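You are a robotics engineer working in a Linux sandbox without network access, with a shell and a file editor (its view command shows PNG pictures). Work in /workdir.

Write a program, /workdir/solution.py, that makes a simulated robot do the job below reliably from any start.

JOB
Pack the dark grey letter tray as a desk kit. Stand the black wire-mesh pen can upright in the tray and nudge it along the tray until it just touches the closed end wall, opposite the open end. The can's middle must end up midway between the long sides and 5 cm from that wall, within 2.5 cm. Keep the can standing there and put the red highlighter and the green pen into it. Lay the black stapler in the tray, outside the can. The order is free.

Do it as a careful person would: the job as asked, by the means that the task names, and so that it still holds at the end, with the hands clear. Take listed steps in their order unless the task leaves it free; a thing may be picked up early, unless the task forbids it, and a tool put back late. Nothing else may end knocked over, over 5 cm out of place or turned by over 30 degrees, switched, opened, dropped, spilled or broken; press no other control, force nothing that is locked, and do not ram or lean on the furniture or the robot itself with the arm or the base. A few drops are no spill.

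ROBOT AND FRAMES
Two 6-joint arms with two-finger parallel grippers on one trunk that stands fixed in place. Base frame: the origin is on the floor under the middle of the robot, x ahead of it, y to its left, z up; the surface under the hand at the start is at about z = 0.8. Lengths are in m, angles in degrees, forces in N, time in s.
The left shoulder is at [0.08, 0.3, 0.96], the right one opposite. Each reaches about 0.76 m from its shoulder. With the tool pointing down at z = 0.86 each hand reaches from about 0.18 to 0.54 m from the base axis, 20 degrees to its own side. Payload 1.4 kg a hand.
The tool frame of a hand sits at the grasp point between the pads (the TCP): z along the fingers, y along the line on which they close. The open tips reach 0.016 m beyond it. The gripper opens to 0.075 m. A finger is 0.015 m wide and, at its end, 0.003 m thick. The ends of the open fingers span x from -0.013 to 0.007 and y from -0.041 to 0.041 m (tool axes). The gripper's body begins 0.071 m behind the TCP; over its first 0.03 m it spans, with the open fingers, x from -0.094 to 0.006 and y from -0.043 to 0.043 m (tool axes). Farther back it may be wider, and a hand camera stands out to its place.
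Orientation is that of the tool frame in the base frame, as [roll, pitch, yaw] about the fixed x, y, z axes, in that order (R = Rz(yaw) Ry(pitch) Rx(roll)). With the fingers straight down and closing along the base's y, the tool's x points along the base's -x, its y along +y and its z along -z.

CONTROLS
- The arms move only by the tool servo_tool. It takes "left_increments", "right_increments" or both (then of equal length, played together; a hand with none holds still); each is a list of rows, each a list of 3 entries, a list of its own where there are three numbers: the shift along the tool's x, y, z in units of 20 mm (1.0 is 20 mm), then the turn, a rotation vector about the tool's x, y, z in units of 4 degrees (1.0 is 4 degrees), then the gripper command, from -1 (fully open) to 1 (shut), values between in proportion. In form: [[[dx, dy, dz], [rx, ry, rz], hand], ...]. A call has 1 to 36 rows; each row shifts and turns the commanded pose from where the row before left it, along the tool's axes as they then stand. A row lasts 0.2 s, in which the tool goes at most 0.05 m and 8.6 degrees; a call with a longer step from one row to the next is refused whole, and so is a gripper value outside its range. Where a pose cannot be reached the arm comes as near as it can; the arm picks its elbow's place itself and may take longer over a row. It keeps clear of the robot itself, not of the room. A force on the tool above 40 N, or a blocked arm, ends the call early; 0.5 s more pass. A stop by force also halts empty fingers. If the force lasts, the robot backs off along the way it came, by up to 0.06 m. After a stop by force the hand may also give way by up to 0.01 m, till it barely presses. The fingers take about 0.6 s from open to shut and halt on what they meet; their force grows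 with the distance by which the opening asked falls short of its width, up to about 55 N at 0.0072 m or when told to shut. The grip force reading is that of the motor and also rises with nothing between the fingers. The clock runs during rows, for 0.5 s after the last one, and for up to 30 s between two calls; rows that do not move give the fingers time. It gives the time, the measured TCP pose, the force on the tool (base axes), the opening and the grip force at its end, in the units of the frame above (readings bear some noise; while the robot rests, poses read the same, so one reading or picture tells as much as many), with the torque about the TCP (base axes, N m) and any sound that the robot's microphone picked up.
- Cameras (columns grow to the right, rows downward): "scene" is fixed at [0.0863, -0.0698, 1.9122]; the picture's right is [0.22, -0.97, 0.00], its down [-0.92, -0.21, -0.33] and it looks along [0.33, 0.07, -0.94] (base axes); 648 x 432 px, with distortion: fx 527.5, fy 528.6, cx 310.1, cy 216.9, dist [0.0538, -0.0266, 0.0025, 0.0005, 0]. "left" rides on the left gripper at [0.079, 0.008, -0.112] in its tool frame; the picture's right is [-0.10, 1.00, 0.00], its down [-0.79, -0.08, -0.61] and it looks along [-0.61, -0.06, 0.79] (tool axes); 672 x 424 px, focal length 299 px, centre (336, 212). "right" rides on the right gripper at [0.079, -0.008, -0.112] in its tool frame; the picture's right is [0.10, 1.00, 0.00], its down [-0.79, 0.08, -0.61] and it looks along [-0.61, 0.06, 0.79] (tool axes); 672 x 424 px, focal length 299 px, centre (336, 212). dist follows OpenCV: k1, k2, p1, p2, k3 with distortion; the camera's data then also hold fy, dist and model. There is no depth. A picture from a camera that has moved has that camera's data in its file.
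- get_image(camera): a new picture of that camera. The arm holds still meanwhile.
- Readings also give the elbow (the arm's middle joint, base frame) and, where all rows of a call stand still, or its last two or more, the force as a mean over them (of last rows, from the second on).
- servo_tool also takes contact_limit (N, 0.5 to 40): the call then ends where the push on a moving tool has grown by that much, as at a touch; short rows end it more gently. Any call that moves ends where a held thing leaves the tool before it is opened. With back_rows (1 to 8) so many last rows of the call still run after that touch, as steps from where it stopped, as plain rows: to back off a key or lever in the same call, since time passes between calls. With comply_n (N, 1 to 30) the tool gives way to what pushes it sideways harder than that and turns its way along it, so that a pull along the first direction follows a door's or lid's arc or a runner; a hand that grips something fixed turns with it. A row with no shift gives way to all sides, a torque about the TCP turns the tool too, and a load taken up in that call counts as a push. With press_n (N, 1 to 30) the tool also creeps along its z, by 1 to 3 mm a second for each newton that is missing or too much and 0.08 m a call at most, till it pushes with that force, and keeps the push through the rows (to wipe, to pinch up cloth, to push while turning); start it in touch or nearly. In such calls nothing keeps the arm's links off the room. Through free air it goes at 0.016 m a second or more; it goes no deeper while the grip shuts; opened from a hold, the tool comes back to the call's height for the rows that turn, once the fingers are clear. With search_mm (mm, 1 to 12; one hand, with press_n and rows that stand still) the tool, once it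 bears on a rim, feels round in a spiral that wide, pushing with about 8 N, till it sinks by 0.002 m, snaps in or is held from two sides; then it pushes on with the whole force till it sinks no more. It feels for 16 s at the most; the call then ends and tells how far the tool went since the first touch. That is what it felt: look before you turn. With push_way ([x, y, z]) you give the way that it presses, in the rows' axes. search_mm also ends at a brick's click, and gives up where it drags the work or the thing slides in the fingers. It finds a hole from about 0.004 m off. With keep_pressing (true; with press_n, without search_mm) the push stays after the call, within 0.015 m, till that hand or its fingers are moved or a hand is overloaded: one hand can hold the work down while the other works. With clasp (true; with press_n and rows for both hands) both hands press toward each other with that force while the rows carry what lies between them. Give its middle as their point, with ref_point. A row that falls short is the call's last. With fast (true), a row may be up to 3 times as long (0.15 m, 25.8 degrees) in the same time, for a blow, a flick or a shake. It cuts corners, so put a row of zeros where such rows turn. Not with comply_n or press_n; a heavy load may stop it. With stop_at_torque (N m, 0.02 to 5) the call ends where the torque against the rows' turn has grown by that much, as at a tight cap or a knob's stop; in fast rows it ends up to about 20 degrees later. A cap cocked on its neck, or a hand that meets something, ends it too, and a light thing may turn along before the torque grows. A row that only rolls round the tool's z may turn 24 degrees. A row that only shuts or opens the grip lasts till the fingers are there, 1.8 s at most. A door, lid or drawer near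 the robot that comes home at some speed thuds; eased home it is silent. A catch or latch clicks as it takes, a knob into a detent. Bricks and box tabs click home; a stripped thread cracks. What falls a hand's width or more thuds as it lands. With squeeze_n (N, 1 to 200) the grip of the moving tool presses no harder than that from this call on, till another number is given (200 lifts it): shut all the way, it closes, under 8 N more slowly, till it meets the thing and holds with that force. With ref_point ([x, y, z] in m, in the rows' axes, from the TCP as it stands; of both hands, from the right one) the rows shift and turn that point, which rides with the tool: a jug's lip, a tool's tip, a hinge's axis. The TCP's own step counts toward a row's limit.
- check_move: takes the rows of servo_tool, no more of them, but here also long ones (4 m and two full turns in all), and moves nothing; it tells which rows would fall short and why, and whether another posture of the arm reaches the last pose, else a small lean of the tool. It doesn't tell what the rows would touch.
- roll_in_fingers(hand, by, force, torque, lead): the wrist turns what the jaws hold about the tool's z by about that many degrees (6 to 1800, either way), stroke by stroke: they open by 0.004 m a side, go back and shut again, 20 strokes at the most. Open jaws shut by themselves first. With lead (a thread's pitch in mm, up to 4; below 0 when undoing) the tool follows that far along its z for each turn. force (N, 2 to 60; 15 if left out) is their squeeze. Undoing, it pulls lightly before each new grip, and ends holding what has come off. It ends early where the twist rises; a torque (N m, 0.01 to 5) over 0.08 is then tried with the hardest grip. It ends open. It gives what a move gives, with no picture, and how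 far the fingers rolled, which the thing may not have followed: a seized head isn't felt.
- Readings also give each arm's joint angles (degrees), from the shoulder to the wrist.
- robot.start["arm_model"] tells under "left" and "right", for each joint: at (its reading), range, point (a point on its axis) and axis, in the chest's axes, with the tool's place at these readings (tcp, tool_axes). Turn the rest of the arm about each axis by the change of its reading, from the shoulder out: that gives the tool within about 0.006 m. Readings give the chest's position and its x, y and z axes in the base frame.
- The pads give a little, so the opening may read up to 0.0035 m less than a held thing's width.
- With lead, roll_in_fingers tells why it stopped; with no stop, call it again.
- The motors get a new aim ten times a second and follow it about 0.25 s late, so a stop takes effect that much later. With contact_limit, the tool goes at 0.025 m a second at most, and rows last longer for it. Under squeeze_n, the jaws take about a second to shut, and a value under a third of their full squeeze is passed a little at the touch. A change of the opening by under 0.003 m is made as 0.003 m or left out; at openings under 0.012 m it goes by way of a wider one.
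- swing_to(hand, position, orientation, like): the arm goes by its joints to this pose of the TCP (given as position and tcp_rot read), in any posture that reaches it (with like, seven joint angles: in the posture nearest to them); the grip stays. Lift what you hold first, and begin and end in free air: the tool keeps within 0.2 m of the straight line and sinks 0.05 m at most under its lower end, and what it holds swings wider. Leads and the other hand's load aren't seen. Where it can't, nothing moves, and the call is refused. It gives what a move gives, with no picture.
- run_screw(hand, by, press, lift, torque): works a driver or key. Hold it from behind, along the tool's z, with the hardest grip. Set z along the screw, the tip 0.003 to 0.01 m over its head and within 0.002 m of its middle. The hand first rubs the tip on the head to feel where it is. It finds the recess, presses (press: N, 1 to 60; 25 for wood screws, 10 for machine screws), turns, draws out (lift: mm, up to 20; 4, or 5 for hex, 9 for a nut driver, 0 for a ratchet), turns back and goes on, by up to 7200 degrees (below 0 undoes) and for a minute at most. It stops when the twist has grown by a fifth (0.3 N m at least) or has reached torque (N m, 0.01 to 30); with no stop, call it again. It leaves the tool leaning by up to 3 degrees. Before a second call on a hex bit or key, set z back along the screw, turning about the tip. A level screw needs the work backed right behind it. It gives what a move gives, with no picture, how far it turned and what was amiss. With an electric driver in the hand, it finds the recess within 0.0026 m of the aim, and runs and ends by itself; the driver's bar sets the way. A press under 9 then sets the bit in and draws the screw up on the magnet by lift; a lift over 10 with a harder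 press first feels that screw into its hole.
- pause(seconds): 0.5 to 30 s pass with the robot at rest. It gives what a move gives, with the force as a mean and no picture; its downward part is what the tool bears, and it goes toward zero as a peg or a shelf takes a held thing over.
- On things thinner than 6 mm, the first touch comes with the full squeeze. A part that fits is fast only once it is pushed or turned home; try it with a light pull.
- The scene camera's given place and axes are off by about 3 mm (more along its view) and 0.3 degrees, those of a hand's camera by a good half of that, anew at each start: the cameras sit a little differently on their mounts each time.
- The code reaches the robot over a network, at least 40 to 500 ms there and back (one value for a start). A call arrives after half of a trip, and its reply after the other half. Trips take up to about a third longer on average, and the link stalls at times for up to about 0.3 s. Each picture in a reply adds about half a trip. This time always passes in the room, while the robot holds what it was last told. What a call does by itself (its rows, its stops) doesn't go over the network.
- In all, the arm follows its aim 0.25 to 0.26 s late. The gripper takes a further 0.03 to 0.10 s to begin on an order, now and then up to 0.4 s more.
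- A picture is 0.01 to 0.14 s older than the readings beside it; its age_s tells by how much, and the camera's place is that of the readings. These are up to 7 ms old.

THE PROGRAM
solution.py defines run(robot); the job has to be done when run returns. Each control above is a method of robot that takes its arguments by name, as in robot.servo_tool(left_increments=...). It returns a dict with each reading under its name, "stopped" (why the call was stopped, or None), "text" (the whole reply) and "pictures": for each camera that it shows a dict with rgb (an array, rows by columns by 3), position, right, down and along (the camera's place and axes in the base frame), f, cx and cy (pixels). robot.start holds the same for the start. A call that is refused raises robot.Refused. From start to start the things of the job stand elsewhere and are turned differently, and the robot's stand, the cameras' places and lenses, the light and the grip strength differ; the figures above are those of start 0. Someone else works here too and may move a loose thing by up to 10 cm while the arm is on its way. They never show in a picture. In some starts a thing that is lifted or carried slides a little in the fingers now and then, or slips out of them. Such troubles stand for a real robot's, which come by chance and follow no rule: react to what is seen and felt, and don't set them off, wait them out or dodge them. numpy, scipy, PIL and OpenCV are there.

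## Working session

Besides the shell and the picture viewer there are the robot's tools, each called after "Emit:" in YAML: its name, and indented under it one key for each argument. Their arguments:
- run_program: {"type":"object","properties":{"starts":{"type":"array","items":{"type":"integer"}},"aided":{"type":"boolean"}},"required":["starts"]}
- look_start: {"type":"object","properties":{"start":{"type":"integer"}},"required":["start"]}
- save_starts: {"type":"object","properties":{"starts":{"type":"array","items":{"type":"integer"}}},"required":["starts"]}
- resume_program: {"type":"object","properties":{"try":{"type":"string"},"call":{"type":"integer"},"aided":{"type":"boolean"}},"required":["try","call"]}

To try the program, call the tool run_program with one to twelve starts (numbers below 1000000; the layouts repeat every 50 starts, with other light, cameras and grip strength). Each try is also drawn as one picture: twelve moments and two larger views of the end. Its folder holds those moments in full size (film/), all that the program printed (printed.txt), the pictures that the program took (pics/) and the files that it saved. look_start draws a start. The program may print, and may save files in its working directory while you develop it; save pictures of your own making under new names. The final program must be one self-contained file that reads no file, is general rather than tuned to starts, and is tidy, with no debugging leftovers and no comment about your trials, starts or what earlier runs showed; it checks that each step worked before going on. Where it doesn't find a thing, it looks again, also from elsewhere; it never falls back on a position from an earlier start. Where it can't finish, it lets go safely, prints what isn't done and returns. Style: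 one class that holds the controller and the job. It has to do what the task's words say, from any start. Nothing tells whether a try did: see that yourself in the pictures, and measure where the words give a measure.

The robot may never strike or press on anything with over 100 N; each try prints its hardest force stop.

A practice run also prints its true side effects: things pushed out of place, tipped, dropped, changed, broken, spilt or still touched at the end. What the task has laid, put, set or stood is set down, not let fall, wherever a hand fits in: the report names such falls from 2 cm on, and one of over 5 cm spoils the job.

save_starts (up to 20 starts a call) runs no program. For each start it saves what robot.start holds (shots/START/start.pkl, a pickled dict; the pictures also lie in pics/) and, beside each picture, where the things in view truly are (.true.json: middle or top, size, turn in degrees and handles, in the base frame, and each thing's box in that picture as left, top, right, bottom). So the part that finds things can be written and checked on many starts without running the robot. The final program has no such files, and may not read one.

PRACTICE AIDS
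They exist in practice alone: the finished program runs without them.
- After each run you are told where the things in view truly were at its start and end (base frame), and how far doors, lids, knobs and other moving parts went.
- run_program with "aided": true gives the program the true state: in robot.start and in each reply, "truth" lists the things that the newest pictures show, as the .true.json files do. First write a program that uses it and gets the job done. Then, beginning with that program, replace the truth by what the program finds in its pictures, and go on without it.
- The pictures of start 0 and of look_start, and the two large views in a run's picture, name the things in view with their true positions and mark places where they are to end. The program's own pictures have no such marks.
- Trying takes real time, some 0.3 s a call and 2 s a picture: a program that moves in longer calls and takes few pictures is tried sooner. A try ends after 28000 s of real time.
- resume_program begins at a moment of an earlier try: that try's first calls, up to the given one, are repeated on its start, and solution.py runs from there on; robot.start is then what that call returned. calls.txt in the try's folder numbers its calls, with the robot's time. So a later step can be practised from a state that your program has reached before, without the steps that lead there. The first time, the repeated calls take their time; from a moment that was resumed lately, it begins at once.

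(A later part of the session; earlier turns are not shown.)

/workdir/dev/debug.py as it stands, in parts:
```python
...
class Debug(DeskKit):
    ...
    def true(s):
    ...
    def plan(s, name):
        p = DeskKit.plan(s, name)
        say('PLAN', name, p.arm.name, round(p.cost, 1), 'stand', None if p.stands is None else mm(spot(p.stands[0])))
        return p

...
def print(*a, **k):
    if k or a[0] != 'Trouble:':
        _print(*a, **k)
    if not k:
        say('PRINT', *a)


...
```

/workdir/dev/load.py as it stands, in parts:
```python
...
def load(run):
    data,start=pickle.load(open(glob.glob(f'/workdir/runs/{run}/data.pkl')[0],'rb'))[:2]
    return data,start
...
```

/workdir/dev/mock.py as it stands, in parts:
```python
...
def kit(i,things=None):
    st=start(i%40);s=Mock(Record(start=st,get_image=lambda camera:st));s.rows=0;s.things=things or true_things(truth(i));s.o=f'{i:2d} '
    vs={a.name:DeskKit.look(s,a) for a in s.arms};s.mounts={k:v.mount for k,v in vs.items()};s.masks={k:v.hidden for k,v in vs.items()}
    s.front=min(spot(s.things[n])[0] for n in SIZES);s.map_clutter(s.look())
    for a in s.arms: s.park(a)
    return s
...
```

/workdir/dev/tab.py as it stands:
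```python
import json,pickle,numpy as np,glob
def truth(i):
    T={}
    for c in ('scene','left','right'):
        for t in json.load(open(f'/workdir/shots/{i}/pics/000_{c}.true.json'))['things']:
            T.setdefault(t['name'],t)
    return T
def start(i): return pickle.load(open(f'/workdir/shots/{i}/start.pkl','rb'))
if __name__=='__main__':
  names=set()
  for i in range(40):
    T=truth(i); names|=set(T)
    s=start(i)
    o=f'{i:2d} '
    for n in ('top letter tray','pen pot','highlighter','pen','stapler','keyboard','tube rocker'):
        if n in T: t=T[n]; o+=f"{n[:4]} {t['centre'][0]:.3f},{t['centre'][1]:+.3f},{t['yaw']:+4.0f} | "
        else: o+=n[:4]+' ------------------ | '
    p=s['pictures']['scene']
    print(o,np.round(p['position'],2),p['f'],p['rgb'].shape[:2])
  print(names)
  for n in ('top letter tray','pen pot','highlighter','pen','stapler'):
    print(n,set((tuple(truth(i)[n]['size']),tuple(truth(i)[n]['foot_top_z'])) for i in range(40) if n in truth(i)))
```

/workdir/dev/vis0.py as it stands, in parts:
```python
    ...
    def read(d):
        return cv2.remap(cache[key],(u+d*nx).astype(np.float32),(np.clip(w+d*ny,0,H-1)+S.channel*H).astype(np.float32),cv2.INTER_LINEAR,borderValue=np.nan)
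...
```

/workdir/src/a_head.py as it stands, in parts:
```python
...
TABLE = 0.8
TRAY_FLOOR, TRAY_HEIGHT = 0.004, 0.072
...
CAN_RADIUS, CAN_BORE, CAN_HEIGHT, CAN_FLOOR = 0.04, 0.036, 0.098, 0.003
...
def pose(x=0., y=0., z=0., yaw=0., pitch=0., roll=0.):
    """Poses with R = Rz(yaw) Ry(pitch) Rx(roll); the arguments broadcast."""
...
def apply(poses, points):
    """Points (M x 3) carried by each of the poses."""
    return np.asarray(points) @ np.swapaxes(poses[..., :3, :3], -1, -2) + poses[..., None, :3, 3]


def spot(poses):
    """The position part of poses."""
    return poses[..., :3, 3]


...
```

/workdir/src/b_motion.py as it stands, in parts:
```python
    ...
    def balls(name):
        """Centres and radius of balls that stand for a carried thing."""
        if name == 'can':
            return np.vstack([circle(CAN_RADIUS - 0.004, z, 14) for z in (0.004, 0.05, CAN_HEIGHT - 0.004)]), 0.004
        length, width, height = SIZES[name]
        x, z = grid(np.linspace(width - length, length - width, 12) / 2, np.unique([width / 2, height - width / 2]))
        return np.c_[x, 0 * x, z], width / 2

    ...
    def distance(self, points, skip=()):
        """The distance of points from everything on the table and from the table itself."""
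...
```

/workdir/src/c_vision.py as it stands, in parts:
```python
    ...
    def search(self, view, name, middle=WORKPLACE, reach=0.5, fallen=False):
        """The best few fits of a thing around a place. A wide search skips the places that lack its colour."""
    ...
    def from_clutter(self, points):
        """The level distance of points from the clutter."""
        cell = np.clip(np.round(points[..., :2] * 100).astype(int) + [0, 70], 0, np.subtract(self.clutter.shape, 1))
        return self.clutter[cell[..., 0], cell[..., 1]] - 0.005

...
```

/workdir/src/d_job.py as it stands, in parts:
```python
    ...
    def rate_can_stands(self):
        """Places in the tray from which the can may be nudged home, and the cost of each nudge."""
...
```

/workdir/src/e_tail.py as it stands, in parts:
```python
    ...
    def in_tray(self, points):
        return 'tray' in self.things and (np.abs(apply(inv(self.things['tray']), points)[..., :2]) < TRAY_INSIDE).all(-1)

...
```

```bash
cd /workdir && cat src/e_tail.py dev/build.sh dev/debug.py dev/ed.py dev/load.py dev/mock.py dev/t10.py dev/lg.sh dev/ev.sh
```

```text
    # ------------------------------------------------------------------ the job

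    def in_tray(self, points):
        return 'tray' in self.things and (np.abs(apply(inv(self.things['tray']), points)[..., :2]) < TRAY_INSIDE).all(-1)

    def check(self, name, place, reach, hands=2):
        """Looks for a thing around a place with the hand cameras, first in the views that this survey has taken."""
        if any(self.locate(view, name, place, reach) for view in self.close_ups):
            return True
        around = np.vstack([circle(0.09, 0, 12), circle(0.04, 0.03, 8), circle(0.05, 0.11, 6)])
        for arm in sorted(self.arms, key=lambda arm: norm(place - arm.root))[:hands]:
            self.travel(arm, self.viewpoint(arm, name, place + around))
            self.close_ups.append(self.sight(arm, 'tray', alone=True))
            self.park(arm)
            if self.locate(self.close_ups[-1], name, place, reach):
                return True
        return False

    def find(self, scene, name):
        """Finds a thing anew. A hand has to see it where one missed it before and, if it is black, in the tray."""
        def dim():
            return name in ('can', 'stapler') and self.in_tray(spot(self.things[name]))

        before, wrong = dict(self.things), []
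        if name in before and dim() and self.check(name, spot(before[name]), 0.08):
            return
        while len(wrong) < 3 and self.locate(scene, name, wrong=wrong):
            place = spot(self.things[name])
            if not (dim() or self.doubted(name)) or self.check(name, place, 0.08):
                return
            wrong.append(place)
            self.things = dict(before)
        if name in before and self.check(name, spot(before[name]), 0.15):
            return
        self.things.pop(name, None)
        self.done.discard(name)
        if self.tries['search', name] < 3:
            self.tries['search', name] += 1
            any(self.check(name, np.array([x, y, TABLE]), 0.18, 1) for x in (0.4, 0.62) for y in (0, 0.25, -0.25))

    def calibrate(self):
        """Shows the tray to both hands, to learn where they truly are and which of its ends is closed."""
        views = [self.look()]
        for arm in self.arms:
            toward = bearing(spot(self.things['tray']) - arm.root)
            for side in (-1, 1):
                near = np.array([toward + 12 * side, 20 + 10 * side, 85, 40 - 15 * side, -15 * side, 25 * side])
                views.append(self.show(arm, 'tray', near))
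            self.park(arm)
        frames = [fit.frame for view in views for fit in self.search(view, 'tray')[:2]]
        best = max(frames, key=lambda frame: sum(self.refine(view, 'tray', frame, 0.008, 2).whole for view in views))
        if norm(apply(best, [[0.1, 0, 0]]) - apply(self.things['tray'], [[0.1, 0, 0]])) > 0.02:
            self.things['tray'] = self.refine(views[0], 'tray', best, 0.008, 2).frame
            for arm in self.arms:
                arm.doubt = arm.doubt + np.diag(OFFSET_SPREAD ** 2) / 2

    def survey(self):
        """Finds all things anew, with the arms out of the way, and strikes out the steps that no longer hold."""
        for arm in self.arms:
            self.park(arm)
        scene, self.close_ups = self.look(), []
        for name in LOOKS:
            self.find(scene, name)
            frame = self.things.get(name)
            if frame is None or not (self.in_tray(spot(frame)) and (name in PENS or upright(frame))):
                self.done.discard(name)
        if 'tray' not in self.things:
            raise RuntimeError('the tray was not found')
        self.scores = {name: self.refine(scene, name, frame, 0.004, 2).score for name, frame in self.resting().items()}
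        self.front = self.front or min(spot(frame)[0] for frame in self.things.values())
        self.map_clutter(scene)
        first_check = self.tries['nudge'] < 2 and not self.done & set(SIZES)
        if 'can' not in self.done or not self.can_is_home(TOUCH if first_check else LOOSE_TOUCH):
            self.done.discard('nudge')

    def recover(self):
        """Frees the hands after a trouble."""
        for arm in self.arms:
            if arm.load:
                self.set_aside(arm)
            elif arm.width == 0:
                self.jaws(arm, 0.045)

    def next_step(self):
        """The first step that is still open and can be tried, or None."""
        for step in STEPS:
            ready = (step in self.things or step == 'nudge') and (step in ('can', 'stapler') or 'can' in self.done)
            if ready and step not in self.done and self.tries[step] < 8:
                return step
        return None

    def run(self):
        for _ in range(30):
            try:
                self.recover()
                self.survey()
                step = self.next_step() if self.tries['calibration'] else 'calibration'
                if step is None:
                    break
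                self.tries[step] += 1
                if step == 'calibration':
                    self.calibrate()
                elif step == 'nudge':
                    self.nudge()
                else:
                    self.move(step)
            except (RuntimeError, self.robot.Refused) as trouble:
                print('Trouble:', trouble)
        try:
            self.recover()
            for arm in self.arms:
                self.park(arm)
        except (RuntimeError, self.robot.Refused) as trouble:
            print('Trouble:', trouble)
        left = [step for step in STEPS if step not in self.done]
        print('Not done: ' + ', '.join(left) if left else 'The desk kit is packed.')


def run(robot):
    DeskKit(robot).run()
#!/bin/sh
cd /workdir; cat src/a_head.py src/b_motion.py src/c_vision.py src/d_job.py src/e_tail.py > solution.py
[ "$1" = debug ] && cat dev/debug.py >> solution.py
python3 -c "import ast;ast.parse(open('solution.py').read())"; wc -l solution.py


import pickle, traceback, time as _time
NAMES = {'can': 'pen pot', 'highlighter': 'highlighter', 'pen': 'pen', 'stapler': 'stapler'}
np.set_printoptions(suppress=True, linewidth=200, precision=3)
LOG = open('log.txt', 'w')


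def say(*a):
    print(*a, file=LOG, flush=True)


def mm(v):
    return '[%s]' % ' '.join('%.0f' % x for x in np.asarray(v) * 1e3)


class Tap:
    def __init__(s, robot):
        s.r, s.start, s.truth, s.calls, s.last, s.time = robot, robot.start, {}, 0, None, 0
        s.held, s.Refused = None, robot.Refused
        s.note(robot.start)

    def note(s, reply):
        s.last = reply
        s.time = reply.get('time', s.time)
        for t in reply.get('truth', []):
            old = s.truth.get(t['name'])
            s.truth[t['name']] = t
            if old and t['name'] != s.held and t['name'] not in ('stapler arm', 'top letter tray'):
                a, b = [np.array(v.get('centre', v.get('top'))) for v in (old, t)]
                if norm(a - b) > 0.0018:
                    say('  MOVED #%d' % s.calls, t['name'], mm(a), 'by', mm(b - a), 'yaw', old.get('yaw'), t.get('yaw'), 'tilt', t.get('tilt'))
        return reply

    def __getattr__(s, name):
        def call(**k):
            s.calls += 1
            return s.note(getattr(s.r, name)(**k))
        return call


class Debug(DeskKit):
    def __init__(s, robot):
        s.data, s.moves = [], []
        DeskKit.__init__(s, Tap(robot))

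    def true(s):
        T, out = s.robot.truth, {}
        t = T.get('letter tray') or T.get('top letter tray')
        if t:
            c = t.get('centre', t.get('top'))
            out['tray'] = pose(c[0], c[1], 0.8, t['yaw'] + 90)
        for n, k in NAMES.items():
            if k in T:
                out[n] = pose(*T[k]['centre'][:2], T[k]['foot_top_z'][0], T[k]['yaw'])
        return out

    def tell(s, name):
        t = s.robot.truth.get(NAMES.get(name, 'letter tray'))
        return t and '%s yaw %s tilt %s foot %s' % (mm(t.get('centre', t.get('top'))), t.get('yaw'), t.get('tilt'), t.get('foot_top_z', [0])[0])

    def err(s, name, frame):
        T = s.true()
        if name not in T:
            return ''
        return mm((spot(frame) - spot(T[name]))[:2]) + ('' if name == 'can' else '%+.0f' % bearing((inv(T[name]) @ frame)[:3, 0]))

    def where(s):
        return '<'.join(f.name for f in traceback.extract_stack()[-3:-9:-1] if f.name not in ('follow', 'slide', 'run', '<module>', 'command', 'sight', 'look', 'move'))[:32]

    def look(s, arm=None):
        view = DeskKit.look(s, arm)
        cam = arm.name if arm else 'scene'
        tag = traceback.extract_stack()[-2].name
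        if tag != 'viewpoint':
            s.data.append(dict(cam=cam, call=s.robot.calls, pic=s.robot.last['pictures'][cam], truth=dict(s.robot.truth), reading={k: v for k, v in s.reading.items() if k not in ('pictures', 'truth', 'text')},
                               things=dict(s.things), done=set(s.done), tag=tag, target=getattr(s, 'target', None), where=s.where(), scores=dict(s.scores), held=s.held() if tag == 'sight_load' else None,
                               arms=[dict(offset=a.offset.copy(), doubt=a.doubt.copy(), sighted=a.sighted, load=a.load and dict(vars(a.load))) for a in s.arms]))
        return view

    def held(s):
        return getattr(s, 'last_load', None)

    def held_err(s, arm, grasp):
        n = arm.load.name
        if NAMES[n] not in s.robot.truth:
            return ''
        t, f = s.robot.truth[NAMES[n]], s.forward(arm, s.measure(arm)) @ inv(grasp)
        c = apply(f, [[0, 0, {'can': 0.049, 'stapler': 0.016, 'pen': 0.005, 'highlighter': 0.0085}[n]]])[0]
        if n in PENS:
            return 'held-err %s slope %.0f/%.0f' % (mm(c - t['centre']), np.degrees(np.arcsin(abs(f[2, 0]))), np.degrees(np.arcsin(np.clip((t['foot_top_z'][1] - t['foot_top_z'][0] - 0.6 * SIZES[n][1]) / SIZES[n][0], 0, 1))))
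        return 'held-err %s tilt %.0f/%s' % (mm(c - t['centre']), np.degrees(np.arccos(f[2, 2].clip(-1, 1))), t.get('tilt'))

    def command(s, arm, rows, **k):
        s.robot.held = arm.load and NAMES[arm.load.name]
        try:
            DeskKit.command(s, arm, rows, **k)
        except RuntimeError:
            say('  STOP #%d' % s.robot.calls, s.where(), s.reading['text'][:300].replace('\n', ' | '))
            raise
        m, w = s.forward(arm, s.measure(arm)), s.forward(arm, arm.angles)
        s.moves.append(dict(arm=arm.name, call=s.robot.calls, aim=s.inverse(arm, arm.aim), got=s.inverse(arm, s.read_tool(arm)), slack=arm.slack.copy(), lag=arm.lag.copy(), want=arm.angles - arm.offset, rows=len(rows),
                            tag=s.where(), load=arm.load and dict(vars(arm.load)), truth=dict(s.robot.truth), joints=s.reading[arm.name + '_joint angles'], force=s.reading[arm.name + '_contact_force']))
        o = '    #%d t%.0f %s %s n%d at %s e%s a%.1f F%s w%.4f' % (s.robot.calls, s.robot.time, arm.name[0], s.where(), len(rows), mm(spot(m)), mm(spot(m) - spot(w)),
                                                  np.degrees(Rotation.from_matrix((inv(w) @ m)[:3, :3]).magnitude()), mm(np.array(s.reading[arm.name + '_contact_force']) / 1e3), s.reading[arm.name + '_opening'])
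        extra = s.reading['text'].split('time:')[0].strip()
        say(o, s.held_err(arm, arm.load.grasp) if arm.load else '', extra[:200] if extra not in ('', 'done') else '')

    def sight(s, arm, target, **k):
        before = s.forward(arm, s.measure(arm))
        s.target = target, k
        view = DeskKit.sight(s, arm, target, **k)
        say('  sight #%d' % s.robot.calls, arm.name[0], s.where(), view.angles.round().astype(int), 'off', arm.offset.round(1), 'jump', mm(spot(s.forward(arm, s.measure(arm))) - spot(before)),
            ' '.join('%s%s %.2f/%.1f%s' % ('*' * (n == target), n[:3], f.score, f.seen, s.err(n, s.things[n])) for n, f in view.fits.items()))
        return view

    def sight_load(s, arm):
        s.last_load = dict(vars(arm.load))
        try:
            r = DeskKit.sight_load(s, arm)
        finally:
            d = inv(arm.load.grasp) @ s.last_load['grasp']
            say('  load #%d' % s.robot.calls, arm.load.name, '%.2f/%.1f' % (s.judged.score, s.judged.seen), 'change', mm(spot(d)), Rotation.from_matrix(d[:3, :3]).as_euler('xyz', degrees=True).round(), 'before', s.held_err(arm, s.last_load['grasp']), 'after', s.held_err(arm, arm.load.grasp))
        return r

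    def judge(s, *a):
        s.judged = DeskKit.judge(s, *a)
        return s.judged

    def find_resting(s, *a):
        s.fit = DeskKit.find_resting(s, *a)
        return s.fit

    def locate(s, view, name, *a, **k):
        ok = DeskKit.locate(s, view, name, *a, **k)
        f = s.things.get(name)
        s.located.append('%s%s %s' % (name[:3], '^' * view.close, ('%.2f/%.1f%s%s' % (s.fit.score, s.fit.seen, s.err(name, f if upright(f) else f @ pose(z=0.049)), '' if upright(f) else ' FALLEN %.0f' % bearing(f[:3, 2])) if s.fit else 'in can') if ok else '-'))
        return ok

    def plan(s, name):
        p = DeskKit.plan(s, name)
        say('PLAN', name, p.arm.name, round(p.cost, 1), 'stand', None if p.stands is None else mm(spot(p.stands[0])))
        return p

    def place(s, name):
        return spot(inv(s.things['tray']) @ s.things[name])

    def push_can(s, p, start):
        say('NUDGE from', mm(s.place('can')), p.arm.name[0], round(p.cost, 1), 'w%.0f' % (p.width * 1e3), 'a%.0f' % (p.aside * 1e3))
        say('  push', s.inverse(p.arm, p.tool).round(), mm(spot(p.tool)))
        DeskKit.push_can(s, p, start)

    def shortfall(s, push):
        r = DeskKit.shortfall(s, push)
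        say('  pushed_to %.1f' % (-r * 1e3))
        return r

    def land(s, arm, poses, press):
        r = DeskKit.land(s, arm, poses, press)
        say('  landed %.0f' % (r * 1e3))
        return r

    def release(s, arm, way):
        n = arm.load.name
        say('  release', n, s.tell(n))
        DeskKit.release(s, arm, way)
        say('  released', n, s.tell(n))

    def recover(s):
        DeskKit.recover(s)

    def survey(s):
        s.located = []
        try:
            DeskKit.survey(s)
        finally:
            T = s.true()
            say('SURVEY #%d' % s.robot.calls, ' | '.join(s.located), sorted(s.done), 'can in tray', mm(s.place('can')) if 'can' in s.things and 'tray' in s.things else '', 'true', mm(spot(inv(T['tray']) @ T['can'])) if 'can' in T and 'tray' in T else '')


_print = print


def print(*a, **k):
    if k or a[0] != 'Trouble:':
        _print(*a, **k)
    if not k:
        say('PRINT', *a)


def run(robot):
    job = Debug(robot)
    try:
        job.run()
    except Exception:
        say(traceback.format_exc())
        print(traceback.format_exc()[-600:])
    finally:
        pickle.dump((job.data, {k: v for k, v in robot.start.items()}, job.moves), open('data.pkl', 'wb'))
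def rep(f,a,b):
    s=open(f).read();assert s.count(a)==1,(a,s.count(a));open(f,'w').write(s.replace(a,b))
def cut(f,a,b,new):
    s=open(f).read();i=s.index(a);j=s.index(b,i) if b else len(s);open(f,'w').write(s[:i]+new+s[j:])
H='src/a_head.py';M='src/b_motion.py';V='src/c_vision.py';J='src/d_job.py';T='src/e_tail.py'
import sys,pickle,glob,time;sys.path.insert(0,'/workdir/dev')
exec(''.join(open('/workdir/src/'+f).read() for f in('a_head.py','b_motion.py','c_vision.py','d_job.py','e_tail.py')))
from mont import mont
np.set_printoptions(suppress=True,linewidth=200,precision=3)
NAMES={'can':'pen pot','highlighter':'highlighter','pen':'pen','stapler':'stapler'}
def true_things(T):
    out={}
    t=T.get('letter tray') or T.get('top letter tray')
    if t: c=t.get('centre',t.get('top'));out['tray']=pose(c[0],c[1],0.8,t['yaw']+90)
    for n,k in NAMES.items():
        if k in T: c=T[k]['centre'];out[n]=pose(c[0],c[1],T[k]['foot_top_z'][0],T[k]['yaw'])
    return out
def load(run):
    data,start=pickle.load(open(glob.glob(f'/workdir/runs/{run}/data.pkl')[0],'rb'))[:2]
    return data,start
def restore(start,d,kit=None,calib=True):
    """A DeskKit in the state of record d and the view."""
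    r=Record(start=start,get_image=lambda camera:{'pictures':{camera:d['pic']}})
    s=kit or DeskKit(r);s.robot=r
    s.reading=d['reading'];s.things=dict(d['things']);s.done=set(d.get('done',d.get('packed')));s.scores=d.get('scores',{})
    for a,v in zip(s.arms,d['arms']):
        if calib: a.offset=v['offset'].copy();a.doubt=v.get('doubt',a.doubt);a.sighted=v.get('sighted')
        a.load=v['load'] and Record(**v['load']);a.angles=s.measure(a)
    arm={'left':s.arms[0],'right':s.arms[1]}.get(d['cam'])
    return s,arm,s.look(arm)
def image(d,gain=1.0,gamma=1.0):
    p=d['pic'];rgb=p['rgb']
    if 'dist' in p:
        K,I=[np.array([[p['f'],0,p['cx']],[0,fy,p['cy']],[0,0,1]]) for fy in (p.get('fy',p['f']),p['f'])]
        rgb=cv2.remap(rgb,*cv2.initUndistortRectifyMap(K,np.array(p['dist'],float),None,I,rgb.shape[1::-1],cv2.CV_32FC1),cv2.INTER_CUBIC)
    return np.ascontiguousarray((255*((rgb[...,::-1]/255.*gain).clip(0,1))**gamma).astype(np.uint8))
def draw(s,im,view,name,frame,col,k=1):
    px=s.trace(view,s.outlines[name],frame[None])[0][0]
    for p in px:
        if np.abs(p).max()<3000: cv2.circle(im,tuple(np.round((p+0.5)*k-0.5).astype(int)),1,col,-1)
import sys,time,pickle;sys.path.insert(0,'/workdir/dev')
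from load import *
from tab import truth,start
class Mock(DeskKit):
    pivot=0
    def command(s,arm,rows,**k): s.rows+=len(rows)
    def measure(s,arm): return arm.angles.copy() if hasattr(arm,'angles') else DeskKit.measure(s,arm)
    def jaws(s,arm,w,**k): arm.width=w;return 0.006 if s.cur=='can' else SIZES[s.cur][1]
    def sight(s,arm,target,**k): return Record(fits={})
    def refine(s,*a): return Record(seen=0,score=0)
    def look(s,arm=None):
        v=DeskKit.look(s,arm)
        if arm: v.mount=s.mounts[arm.name];v.hidden=s.masks[arm.name].copy()
        return v
    def sight_load(s,arm):
        if s.fresh and s.pivot and arm.load.name!='stapler': arm.load.grasp=arm.load.grasp@pose(pitch=s.pivot)
        s.fresh=False;return 0
    def choose_place(s,arm,stands,*a):
        t,w=DeskKit.choose_place(s,arm,stands,*a);f=t@inv(arm.load.grasp)
        s.o+=f' L{np.degrees(np.arccos(min(f[2,2],1))):.0f}' if arm.load.name not in PENS else ''
        s.o+=f' g{s.clearance(arm,s.inverse(arm,t)[None],HANDLING[arm.load.name].release,touch=("table","floor","pens"))[0]*1e3:.0f} r{s.leeway(arm,t):.0f}' if stands is None else ''
        return t,w
    def push_can(s,p,start): s.push=p;DeskKit.push_can(s,p,start)
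def kit(i,things=None):
    st=start(i%40);s=Mock(Record(start=st,get_image=lambda camera:st));s.rows=0;s.things=things or true_things(truth(i));s.o=f'{i:2d} '
    vs={a.name:DeskKit.look(s,a) for a in s.arms};s.mounts={k:v.mount for k,v in vs.items()};s.masks={k:v.hidden for k,v in vs.items()}
    s.front=min(spot(s.things[n])[0] for n in SIZES);s.map_clutter(s.look())
    for a in s.arms: s.park(a)
    return s
def move(s,n):
    s.cur=n;s.o+='|'+n[:3]
    for k in range(4):
        p=s.plan(n);s.o+=f' {p.arm.name[0]}{p.cost:.1f}';s.fresh=True;s.pick(n,p);g=p.arm.load.grasp
        s.o+=f'({np.degrees(np.arccos(-g[2,2])):.0f}'+(f',{(g@[0,0,FINGERTIP,1])[0]*g[1,1]*1e3:.0f})' if n=='stapler' else ')');s.put(p.arm,p.stands)
        s.park(p.arm)
        if p.stands is None: s.done.add(n);break
    else: s.o+=' LOOP'
def job(i,things=None,steps=STEPS):
    s=kit(i,things);t0=time.time()
    for n in steps:
        try:
            if n=='nudge':
                s.cur='can';s.nudge();p=s.push;s.o+=f'|nudge {p.arm.name[0]}{p.cost:.1f}'
                for a in s.arms: s.park(a)
            else: move(s,n)
        except RuntimeError as e:
            s.o+=' FAIL '+str(e)
            for a in s.arms: a.load=None;a.angles=a.rest.copy()
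    print(s.o,f't{time.time()-t0:.0f}',flush=True)
    return s
if __name__=='__main__':
    import os;Mock.pivot=float(os.environ.get('PIVOT',0))
    for i in map(int,sys.argv[1:]): job(i)
from mock import *
for i in map(int,sys.argv[1:]):
    s=kit(i);s.things['can']=s.things['tray']@pose(CAN_AT_WALL,0,TRAY_FLOOR);s.done={'can','nudge'}
    G,own=s.grasps('stapler');heading,along,lean=grid([0,180],[-0.04,-0.026,-0.012,0,0.015,0.03],[-20,-10,0,10,20,30,38,44,49,53,57])
    for arm in s.arms:
        t0=time.time()
        c,tools,ways=s.rate_stapler_goals(arm,G,300)
        c=c+own[:,None]
        for g in np.argsort(c.min(1))[:3]:
            k=c[g].argmin()
            if not np.isfinite(c[g,k]): continue
            t=tools[g,k];f=inv(s.things['tray'])@t@inv(G[g]);a=s.inverse(arm,t)
            parts=[(s.distance(p,('stapler',))-r).min() for p,r in s.arm_parts(arm,a)]
            fg=s.distance(apply(t,s.finger_points(0.058,8)),('stapler','table','floor')).min()
            print(i,arm.name[0],'cost %.1f own %.1f'%(c[g,k],own[g]),'grasp',heading[g],along[g],lean[g],'at',(spot(f)*1e3).round(),'yaw %.0f lean %.0f'%(bearing(f[:3,0]),np.degrees(np.arcsin(-f[2,0]))),a.round(),'room %.0f'%s.leeway(arm,t),'gaps',(np.array([fg]+parts[:5])*1e3).round())
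#!/bin/sh
# brief log: lg.sh run_start [from] [to]
grep -v '^    #' /workdir/runs/$1/log.txt | grep -v '^  sight\|released' | sed "s/\['.*'\]//; s/PRINT Trouble: //; s/time:.*//; s/was stopped: stopped in/STOP/; s/the held thing left the tool.*/slip/; s/before held-err.*after//; s/held-err//" | uniq | sed -n "${2:-1},${3:-999}p" | cut -c1-190
#!/bin/sh
# events only
for d in /workdir/runs/$1_start*; do echo "== $(basename $d)"; grep -h "^PRINT Tr\|STOP\|MOVED.*letter\|^NUDGE\|pushed_to\|FALLEN\|Traceback\|Error" $d/log.txt | sed 's/PRINT Trouble: //; s/was stopped: stopped in/STOP/; s/the held thing left the tool.*/slip/; s/time:.*//; s/MOVED\(.*\)letter tray.*by/tray\1/; s/yaw.*//' | cut -c1-100 | tr -s ' ' | tr '\n' ';'; echo; grep "^SURVEY" $d/log.txt | tail -1 | sed 's/.*can in tray/   end/'; done
```

```bash
cd /workdir && dev/lg.sh 014_start8 | head -80; ls runs/014_start8 runs/014_start8/*/ | head -80
```

```text
SURVEY #5 tra 0.55/1.0[3 -6]+0 | can 0.40/1.0[0 -1] | sta 0.88/1.0[0 -4]-0 | hig 0.63/1.0[-0 -0]+2 | pen 0.66/1.0[1 0]+0 [] can in tray [-131 -338 -0] true [-130 -344 0]
SURVEY #21 tra 0.56/1.0[2 -5]-0 | can 0.40/1.0[0 -1] | sta 0.88/1.0[0 -4]-0 | hig 0.63/1.0[-0 -0]+2 | pen 0.65/1.0[1 0]+0 [] can in tray [-130 -340 -0] true [-130 -344 0]
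PLAN can right 2.7 stand None
  landed 0
  MOVED #34 pen pot [585 -255 849] by [-3 3 1] yaw 53.0 48.0 tilt 1
  load #36 can 0.21/0.5 change [-3 0 -0] [ 3. -2.  3.]   [5 -1 3] tilt 1/1
  STOP #38 travel<show<approach<put 
the right arm STOP row 6 (right hand): slip
  MOVED #39 pen pot [622 -73 845] by [56 0 -5] yaw 9.0 -180.0 tilt 90
  MOVED #40 pen pot [678 -73 840] by [9 0 0] yaw -180.0 -180.0 tilt 90
SURVEY #41 tra 0.55/1.0[2 -5]-0 | can 0.39/1.0[-2 -2] FALLEN 90 | sta 0.88/1.0[0 -4]+0 | hig 0.63/1.0[-0 -0]+2 | pen 0.66/1.0[1 0]+1 [] can in tray [8 -248 40] true [25 -206 -13]
found no way to move the can
SURVEY #42 tra 0.55/1.0[2 -5]-0 | can 0.37/1.0[-1 -2] FALLEN 90 | sta 0.89/1.0[0 -4]-0 | hig 0.63/1.0[-0 -0]+2 | pen 0.66/1.0[1 0]+1 [] can in tray [9 -249 40] true [25 -206 -13]
found no way to move the can
SURVEY #43 tra 0.55/1.0[2 -5]-0 | can 0.38/1.0[-1 -2] FALLEN 90 | sta 0.88/1.0[0 -4]+0 | hig 0.63/1.0[-0 -0]+2 | pen 0.66/1.0[0 0]+1 [] can in tray [8 -249 40] true [25 -206 -13]
found no way to move the can
SURVEY #44 tra 0.55/1.0[2 -5]-0 | can 0.36/1.0[-1 -1] FALLEN 91 | sta 0.88/1.0[0 -4]+0 | hig 0.63/1.0[-0 -0]+2 | pen 0.66/1.0[1 0]+1 [] can in tray [9 -248 40] true [25 -206 -13]
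found no way to move the can
SURVEY #45 tra 0.54/1.0[2 -6]-0 | can 0.39/1.0[-2 -1] FALLEN 91 | sta 0.88/1.0[0 -4]-0 | hig 0.63/1.0[-0 -0]+2 | pen 0.65/1.0[1 0]+1 [] can in tray [9 -248 40] true [25 -206 -13]
found no way to move the can
SURVEY #46 tra 0.55/1.0[2 -5]-0 | can 0.39/1.0[-2 -2] FALLEN 90 | sta 0.88/1.0[0 -4]+0 | hig 0.63/1.0[-0 -0]+2 | pen 0.65/1.0[1 0]+1 [] can in tray [7 -249 40] true [25 -206 -13]
found no way to move the can
SURVEY #47 tra 0.54/1.0[2 -6]-0 | can 0.38/1.0[-2 -2] FALLEN 90 | sta 0.88/1.0[0 -4]+0 | hig 0.63/1.0[-0 -0]+2 | pen 0.66/1.0[1 0]+1 [] can in tray [8 -248 40] true [25 -206 -13]
found no way to move the can
SURVEY #48 tra 0.55/1.0[2 -5]-0 | can 0.35/1.0[-1 -2] FALLEN 90 | sta 0.88/1.0[0 -4]-0 | hig 0.63/1.0[-0 -0]+2 | pen 0.66/1.0[1 0]+0 [] can in tray [9 -248 40] true [25 -206 -13]
PLAN stapler left 0.5 stand None
  landed -1
  load #63 stapler 0.65/0.6 change [0 0 0] [0. 0. 0.]   [-1 -4 1] tilt 1/1
  load #68 stapler 0.65/1.0 change [0 0 0] [0. 0. 0.]   [-6 -5 1] tilt 6/6
  landed 8
  release stapler [529 111 828] yaw 65.0 tilt 6 foot 0.803
  MOVED #75 stapler [529 111 828] by [-1 -3 -8] yaw 65.0 65.0 tilt 0
SURVEY #83 tra 0.56/1.0[3 -6]+0 | can 0.36/1.0[-2 -2] FALLEN 90 | sta^ 0.73/1.0[3 -7]+1 | hig 0.63/1.0[-0 -0]+2 | pen 0.65/1.0[1 0]+1  can in tray [8 -249 40] true [26 -207 -13]
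PRINT Not done: can, nudge, highlighter, pen
runs/014_start8:
calls.txt
data.pkl
film
film.png
log.txt
pics
printed.txt
solution.py

runs/014_start8/film/:
00_0s.png
01_13s.png
02_28s.png
03_56s.png
04_82s.png
05_98s.png
06_109s.png
07_139s.png
08_167s.png
09_196s.png
10_229s.png
11_255s.png

runs/014_start8/pics/:
000_left.json
000_left.png
000_right.json
000_right.png
000_scene.json
000_scene.png
007_scene.json
007_scene.png
008_scene.json
008_scene.png
009_left.json
009_left.png
012_left.json
012_left.png
013_left.json
013_left.png
015_left.json
015_left.png
019_right.json
019_right.png
022_right.json
022_right.png
023_right.json
023_right.png
025_right.json
025_right.png
028_scene.json
028_scene.png
031_right.json
031_right.png
034_right.json
034_right.png
036_scene.json
036_scene.png
038_right.json
038_right.png
040_right.json
040_right.png
047_right.json
047_right.png
048_right.json
048_right.png
053_scene.json
053_scene.png
054_scene.json
054_scene.png
055_scene.json
055_scene.png
056_scene.json
056_scene.png
057_scene.json
057_scene.png
058_scene.json
058_scene.png
059_scene.json
```

View /workdir/runs/014_start8/film.png

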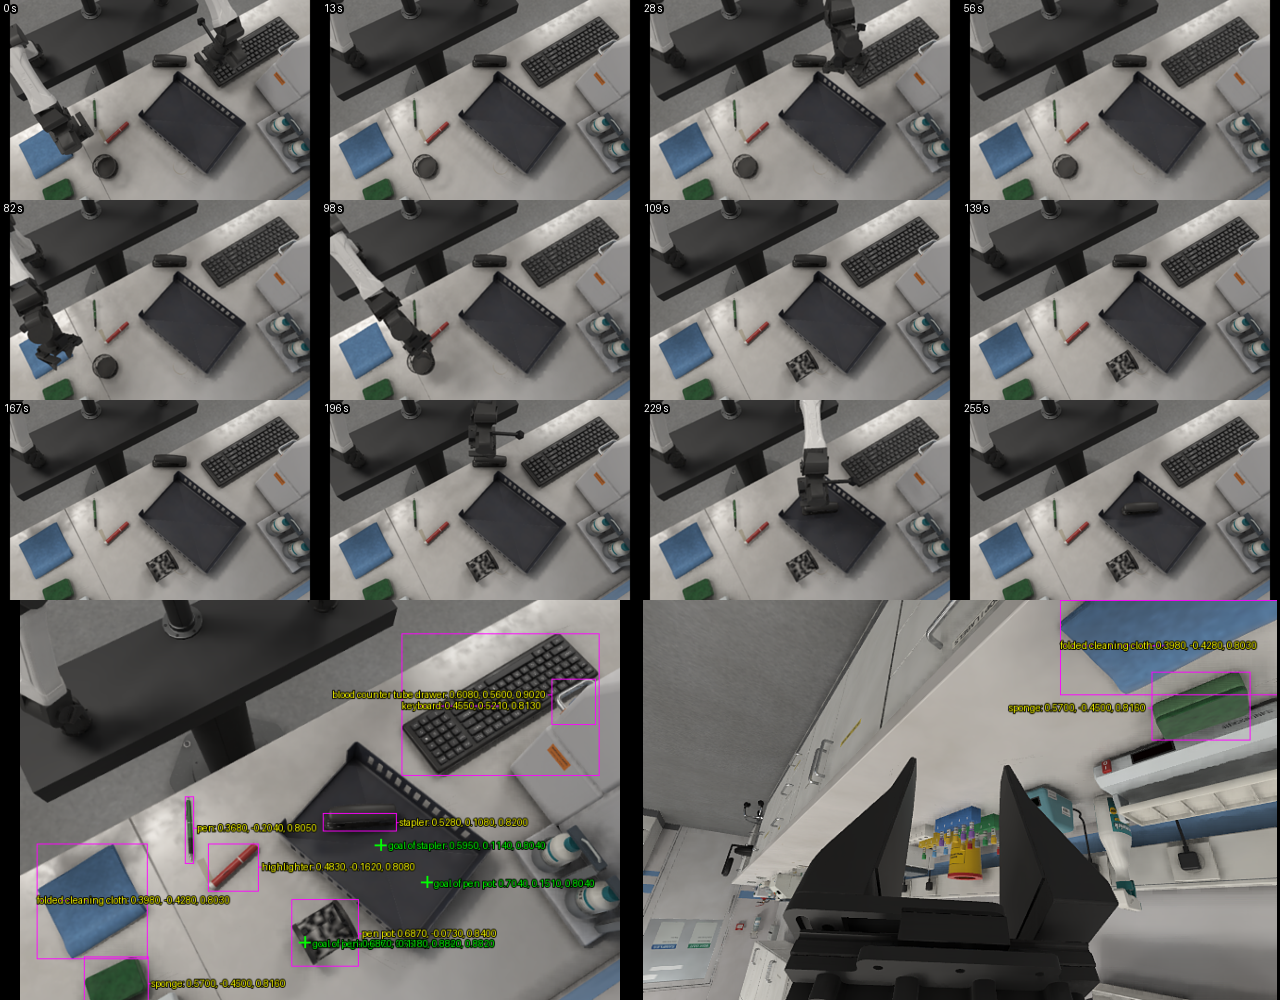

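```bash
cd /workdir && sed -n 1,70p runs/014_start8/log.txt | cut -c1-260 | sed -n 28,60p
```

```text
  landed 0
  MOVED #34 pen pot [585 -255 849] by [-3 3 1] yaw 53.0 48.0 tilt 1
    #34 t96 r jaws<pick n2 at [585 -216 886] e[1 2 1] a0.6 F[5 -0 2] w0.0101  
    #35 t98 r withdraw<pick n9 at [580 -218 965] e[-5 0 -11] a1.7 F[-1 0 -4] w0.0098 held-err [5 -2 0] tilt 2/1 
  load #36 can 0.21/0.5 change [-3 0 -0] [ 3. -2.  3.] before held-err [5 -2 0] tilt 2/1 after held-err [5 -1 3] tilt 1/1
  STOP #38 travel<show<approach<put time: 101.1 | left_position: [0.2044, 0.5183, 1.0437] | left_tcp_rot: [176.3, 32.9, -127.2] | left_contact_force: [-0.4, 0.3, 0.7] | left_torque: [-0.01, 0.05, -0.03] | left_opening: 0.075 | left_finger_force: 0.2 | left_joi
PRINT Trouble: the right arm was stopped: stopped in row 6 (right hand): the held thing left the tool; the commanded pose is now the measured one
  MOVED #39 pen pot [622 -73 845] by [56 0 -5] yaw 9.0 -180.0 tilt 90
    #39 t102 r jaws<recover<recover n2 at [593 -190 1014] e[0 -0 -0] a0.1 F[-0 -1 0] w0.0445  
  MOVED #40 pen pot [678 -73 840] by [9 0 0] yaw -180.0 -180.0 tilt 90
    #40 t109 r travel<park<survey<survey n24 at [205 -510 1038] e[-1 0 0] a0.5 F[2 -3 3] w0.0445  
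SURVEY #41 tra 0.55/1.0[2 -5]-0 | can 0.39/1.0[-2 -2] FALLEN 90 | sta 0.88/1.0[0 -4]+0 | hig 0.63/1.0[-0 -0]+2 | pen 0.66/1.0[1 0]+1 [] can in tray [8 -248 40] true [25 -206 -13]
PRINT Trouble: found no way to move the can
SURVEY #42 tra 0.55/1.0[2 -5]-0 | can 0.37/1.0[-1 -2] FALLEN 90 | sta 0.89/1.0[0 -4]-0 | hig 0.63/1.0[-0 -0]+2 | pen 0.66/1.0[1 0]+1 [] can in tray [9 -249 40] true [25 -206 -13]
PRINT Trouble: found no way to move the can
SURVEY #43 tra 0.55/1.0[2 -5]-0 | can 0.38/1.0[-1 -2] FALLEN 90 | sta 0.88/1.0[0 -4]+0 | hig 0.63/1.0[-0 -0]+2 | pen 0.66/1.0[0 0]+1 [] can in tray [8 -249 40] true [25 -206 -13]
PRINT Trouble: found no way to move the can
SURVEY #44 tra 0.55/1.0[2 -5]-0 | can 0.36/1.0[-1 -1] FALLEN 91 | sta 0.88/1.0[0 -4]+0 | hig 0.63/1.0[-0 -0]+2 | pen 0.66/1.0[1 0]+1 [] can in tray [9 -248 40] true [25 -206 -13]
PRINT Trouble: found no way to move the can
SURVEY #45 tra 0.54/1.0[2 -6]-0 | can 0.39/1.0[-2 -1] FALLEN 91 | sta 0.88/1.0[0 -4]-0 | hig 0.63/1.0[-0 -0]+2 | pen 0.65/1.0[1 0]+1 [] can in tray [9 -248 40] true [25 -206 -13]
PRINT Trouble: found no way to move the can
SURVEY #46 tra 0.55/1.0[2 -5]-0 | can 0.39/1.0[-2 -2] FALLEN 90 | sta 0.88/1.0[0 -4]+0 | hig 0.63/1.0[-0 -0]+2 | pen 0.65/1.0[1 0]+1 [] can in tray [7 -249 40] true [25 -206 -13]
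PRINT Trouble: found no way to move the can
SURVEY #47 tra 0.54/1.0[2 -6]-0 | can 0.38/1.0[-2 -2] FALLEN 90 | sta 0.88/1.0[0 -4]+0 | hig 0.63/1.0[-0 -0]+2 | pen 0.66/1.0[1 0]+1 [] can in tray [8 -248 40] true [25 -206 -13]
PRINT Trouble: found no way to move the can
SURVEY #48 tra 0.55/1.0[2 -5]-0 | can 0.35/1.0[-1 -2] FALLEN 90 | sta 0.88/1.0[0 -4]-0 | hig 0.63/1.0[-0 -0]+2 | pen 0.66/1.0[1 0]+0 [] can in tray [9 -248 40] true [25 -206 -13]
PLAN stapler left 0.5 stand None
    #49 t182 l jaws<pick n2 at [205 510 1038] e[-1 0 -1] a0.3 F[-0 -0 -0] w0.0700  
    #52 t193 l travel<show<approach<pick n44 at [362 166 944] e[0 -3 1] a0.5 F[-1 2 0] w0.0700  
  sight #53 l show<approach<pick [-33   5 108  56   4  91] off [ 0.8  1.5 -0.8  1.8 -1.5 -1.2] jump [5 1 1] tra 0.74/0.4[0 -5]-0 *sta 0.87/0.8[0 -4]+0 hig 0.47/0.4[0 -1]+2
    #54 t196 l travel<approach<pick n4 at [322 181 931] e[-4 2 -1] a1.0 F[3 -2 1] w0.0700  
    #56 t198 l descend<pick n5 at [327 180 895] e[1 1 -1] a0.3 F[2 -0 2] w0.0700  
  sight #57 l descend<pick [-34   6 117  54   1  88] off [ 1.   1.8 -1.2  2.  -1.4 -1.2] jump [1 0 0] tra 0.71/0.3[-0 -5]-0 *sta 0.73/0.9[-1 -4]+0 hig 0.49/1.0[0 -1]+1 pen 0.29/0.6[1 0]+0
```

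```bash
cd /workdir && ls runs | sed 's/_start.*//' | sort | uniq -c | tr '\n' ' '; echo; python3 - <<'E'
import glob,re
n=0
for f in sorted(glob.glob('runs/*/log.txt')):
    L=open(f).read().split('\n');n+=1
    cur=None
    for i,l in enumerate(L):
        if l.startswith('PLAN'): cur=l.split()[1]
        if 'left the tool' in l and l.startswith('PRINT'):
            row=re.search(r'row (\d+)',l)
            st=[x for x in L[max(0,i-3):i] if 'STOP' in x]
            nxt=[x for x in L[i:i+40] if x.startswith('SURVEY')]
            mv=[x.split('MOVED')[1][:70] for x in L[i:i+8] if 'MOVED' in x]
            print(f.split('/')[1],cur,row and row.group(1),st[-1].split()[2][:20] if st else '', 'FALLEN' if nxt and 'FALLEN' in nxt[0] else '', mv[-1:] )
print(n)
E
```

```text
      1 003       1 004       1 005       3 006       4 007       4 008       4 009       8 010       7 011      10 012      12 013      12 014 
010_start17 pen 7 withdraw<pick  []
010_start4 stapler 8 withdraw<pick  []
010_start4 stapler 5 travel<show<approach  []
010_start4 pen 7 withdraw<pick  []
010_start9 can 7 withdraw<pick  []
010_start9 can 9 withdraw<pick  []
011_start25 highlighter 6 withdraw<pick  []
011_start32 highlighter 11 travel<show<approach  [' #275 highlighter [479 104 808] by [7 -1 0] yaw 79.0 79.0 tilt 131']
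011_start32 pen 6 withdraw<pick  []
011_start4 can 9 withdraw<pick FALLEN []
011_start4 can 8 withdraw<pick  []
011_start9 stapler 6 travel<show<approach  []
011_start9 stapler 12 travel<show<approach  []
012_start13 highlighter 6 withdraw<pick  []
012_start32 pen 7 withdraw<pick  []
013_start10 can 7 withdraw<pick  []
013_start11 stapler 7 withdraw<pick  []
013_start11 pen 7 withdraw<pick  []
013_start11 pen 4 travel<show<approach  []
013_start12 stapler 8 withdraw<pick  []
013_start12 pen 11 travel<show<approach  []
013_start7 stapler 7 withdraw<pick  []
014_start0 can 7 withdraw<pick  []
014_start0 can 7 withdraw<pick  [' #53 pen pot [561 -169 853] by [-8 0 -4] yaw -68.0 -68.0 tilt 0']
014_start11 pen 6 withdraw<pick  []
014_start17 can 9 withdraw<pick  [' #36 pen pot [676 -141 850] by [-2 -1 -1] yaw 178.0 -169.0 tilt 0']
014_start8 can 6 travel<show<approach FALLEN [' #40 pen pot [678 -73 840] by [9 0 0] yaw -180.0 -180.0 tilt 90']
61
```

```bash
cd /workdir && export OMP_NUM_THREADS=1 OPENBLAS_NUM_THREADS=1 && cat > dev/f1.py <<'E'
from mock import *
rng=np.random.default_rng(int(sys.argv[1]))
def fallen(s,rng):
    while True:
        a=spot(s.things['can']);b=spot(s.things['tray'])
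        p=a+(b-a)*rng.uniform(0,1)**3+np.r_[rng.normal(0,0.06,2),0];yaw=rng.uniform(0,360)
        f=pose(p[0],p[1],TABLE+TRAY_FLOOR*s.in_tray(p[None])[0],yaw)@pose(-CAN_HEIGHT/2,0,CAN_RADIUS,pitch=90)
        c,r=s.balls('can')
        if (s.distance(apply(f,c),('can','table','floor'))-r).min()>0 and s.from_clutter(p)>0.04: return f,p,yaw
if __name__=='__main__':
  for i in rng.permutation(40)[:int(sys.argv[2])]:
    s=kit(i);s.can_stands=s.rate_can_stands();cs=s.can_stands;s.rate_can_stands=lambda:cs;c0=s.things['can']
    o=''
    for k in range(4):
        s.things['can']=c0;f,p,yaw=fallen(s,rng);s.things['can']=f
        try: pl=s.plan('can');r='%s%.1f%s'%(pl.arm.name[0],pl.cost,'' if pl.stands is None else 's')
        except RuntimeError: r='FAIL'
        o+=' | %s %4.0f %s %s'%((p[:2]*1e3).round(),(yaw+180)%360-180,'T' if s.in_tray(p[None])[0] else ' ',r)
    print(i,o,flush=True)
E
(timeout 550 python3 dev/f1.py 1 10 > /tmp/a.txt &  timeout 550 python3 dev/f1.py 2 10 > /tmp/b.txt; wait); cat /tmp/a.txt /tmp/b.txt
```

```text
9  | [ 655. -125.]  -11   FAIL | [ 804. -211.]  -80   FAIL | [ 681. -150.]  -53   FAIL | [ 684. -179.] -177   l2.7
23  | [ 508. -186.]  -65   FAIL | [ 544. -141.]  -71   FAIL | [ 461. -175.]  101   l0.4 | [ 507. -152.]  -13   FAIL
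17  | [ 752. -145.]  152   r3.0 | [560. -99.]   23   FAIL | [591. -96.]  155   r3.6 | [641.  57.]  123 T r10.9
28  | [571. -78.]  -55 T FAIL | [ 581. -226.]  109   FAIL | [521.  32.] -142 T l4.3 | [471. -20.]  -96 T FAIL
0  | [ 606. -159.]   90   l2.8 | [ 544. -159.]   67   l1.9 | [ 515. -111.]  -17   FAIL | [614. 102.]  -56 T FAIL
7  | [ 516. -150.]   95   l0.6 | [490. -39.] -126   l1.2 | [ 640. -101.] -113   FAIL | [ 581. -140.]   29   FAIL
6  | [ 774. -300.]   22   FAIL | [ 727. -255.]  122   r2.0 | [ 786. -203.]  -45   FAIL | [ 749. -215.] -136   FAIL
22  | [ 663. -113.]   33   FAIL | [679.  80.] -111 T FAIL | [ 717. -109.]  -13   FAIL | [713. -54.] -162   l0.9
15  | [ 856. -195.] -153   r2.7s | [756.   6.]   20 T FAIL | [ 738. -123.]   90   FAIL | [ 812. -226.] -149   r4.0
16  | [463. -44.] -134   l1.1 | [ 557. -220.]  109   l9.0 | [ 572. -230.] -136   r5.0 | [ 614. -219.]  -20   FAIL
22  | [595. -77.]   73   FAIL | [744. -80.] -143   r14.0 | [689.  90.] -138 T FAIL | [627. -91.] -112   FAIL
32  | [685. -79.]  -26   FAIL | [685. -20.]    4   FAIL | [712. 117.]  161 T FAIL | [605. -92.]  132   l0.6
23  | [ 510. -178.]   76   FAIL | [624.  95.]   75 T l2.9 | [ 445. -147.]  -48   FAIL | [ 545. -123.] -163   l0.6
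7  | [595. -67.] -142   l0.9 | [626. 148.] -159 T FAIL | [ 581. -125.] -118   FAIL | [ 597. -176.]  -65   FAIL
34  | [ 660. -182.]   88   FAIL | [ 677. -151.]   31   FAIL | [ 587. -103.] -111   r2.7 | [640.  74.]  141 T r3.4
12  | [ 456. -256.]  -94   r2.6 | [625. -40.]  152 T r3.6 | [ 489. -351.]   55   r3.2 | [ 443. -195.]  -31   r4.4
33  | [623.  13.]    5   FAIL | [646. 100.]  175   r3.3s | [580. 329.]  128 T FAIL | [654. 124.]  -72   r3.8s
6  | [ 800. -288.]  124   r2.0 | [812.  -9.]   55 T FAIL | [803.  19.]  157 T FAIL | [ 822. -290.]  129   r2.0
3  | [655. -31.] -136   l1.1 | [745.  -0.]  -24   FAIL | [696. -37.]  -22   FAIL | [717.  62.]   57   FAIL
37  | [478.  21.]  165   l1.9 | [575.  91.]  -96   l1.9 | [500.  48.]   65   FAIL | [467.  65.]  -59   r3.0s
```

```bash
cd /workdir && sed -n 34,46p runs/014_start8/calls.txt | cut -c1-150; python3 - <<'E'
import json,pickle
t=json.load(open('shots/8/pics/000_scene.true.json'))
for x in (t if isinstance(t,list) else t.get('things',t)):
    if x['name'] in('pen pot','stapler'): print(x)
s=pickle.load(open('shots/8/start.pkl','rb'));print(s.keys());print(s['arm_model']['left'].keys())
E
grep -n "HANDLING\|upright" src/*.py | cut -c1-170
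```

```text
34 95.8 s servo_tool
35 98.2 s servo_tool
36 98.4 s get_image
37 98.9 s get_image
38 101.1 s servo_tool
39 102.5 s servo_tool
40 108.7 s servo_tool
41 108.8 s get_image
42 120.6 s get_image
43 129.9 s get_image
44 139.1 s get_image
45 148.4 s get_image
46 158.1 s get_image
{'name': 'pen pot', 'centre': [0.585, -0.255, 0.849], 'size': [0.08, 0.08, 0.098], 'yaw': 53.0, 'tilt': 0, 'foot_top_z': [0.8, 0.898], 'box': [178, 333, 235, 387]}
{'name': 'stapler', 'centre': [0.325, 0.183, 0.816], 'size': [0.15, 0.038, 0.032], 'yaw': 60.0, 'tilt': 0, 'foot_top_z': [0.8, 0.832], 'box': [308, 129, 381, 146]}
dict_keys(['stopped', 'text', 'time', 'left_position', 'left_tcp_rot', 'left_contact_force', 'left_torque', 'left_opening', 'left_finger_force', 'left_joint angles', 'left_elbow', 'right_position', 'right_tcp_rot', 'right_contact_force', 'right_torque', 'right_opening', 'right_finger_force', 'right_joint angles', 'right_elbow', 'chest position', 'chest axes', 'pictures', 'arm_model'])
dict_keys(['at', 'range', 'point', 'axis', 'slides', 'tcp', 'tool_axes'])
src/a_head.py:27:HANDLING = {
src/a_head.py:90:def upright(frames):
src/c_vision.py:146:        if name != 'can' and 'can' in resting and upright(resting['can']):
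src/c_vision.py:185:        spread = np.array([reach, reach, 1e-6, 1e-6 if name == 'can' and upright(frame) else turn])
src/c_vision.py:244:            return min(fit.score, fit.whole + 0.15) + bonus - 0.04 * (not upright(fit.frame))
src/d_job.py:27:        handling = HANDLING[name]
src/d_job.py:30:        ways = handling.lift * np.where(upright(frames)[:, None], [0, 0, 1], 0.6 * frames[:, :3, 2] + [0, 0, 0.2])
src/d_job.py:33:        if not upright(frames).all():
src/d_job.py:62:        cost = self.rate(arm, tools, HANDLING[name].release, ('pens', 'floor', 'table'), way=ways)
src/d_job.py:208:        opening = self.jaws(arm, 0, squeeze_n=HANDLING[name].squeeze)
src/d_job.py:218:        arm, handling = plan.arm, HANDLING[name]
src/d_job.py:281:        self.jaws(arm, HANDLING[name].release)
src/e_tail.py:66:            if frame is None or not (self.in_tray(spot(frame)) and (name in PENS or upright(frame))):
```

```bash
cd /workdir && cp -r src src_v5 && python3 - <<'E'
import glob,re,collections
W=collections.defaultdict(list)
for f in sorted(glob.glob('runs/01[1-4]*/log.txt')):
    cur=None
    for l in open(f):
        if l.startswith('PLAN'): cur=l.split()[1]
        if l.startswith('    #') and 'held-err' in l and 'release' not in l:
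            W[cur].append(float(re.search(r' w([-\d.]+)',l).group(1)))
import numpy as np
for k,v in W.items(): print(k,len(v),np.percentile(v,[0,1,5,50,95,99,100]).round(4))
E
```

```text
can 409 [0.0036 0.0036 0.005  0.007  0.0096 0.0111 0.0112]
stapler 326 [0.0341 0.0341 0.0345 0.0351 0.0355 0.0356 0.0357]
highlighter 574 [0.0148 0.0149 0.0149 0.0158 0.0162 0.0162 0.0162]
pen 468 [0.0075 0.0075 0.0077 0.009  0.0114 0.0116 0.0116]
```

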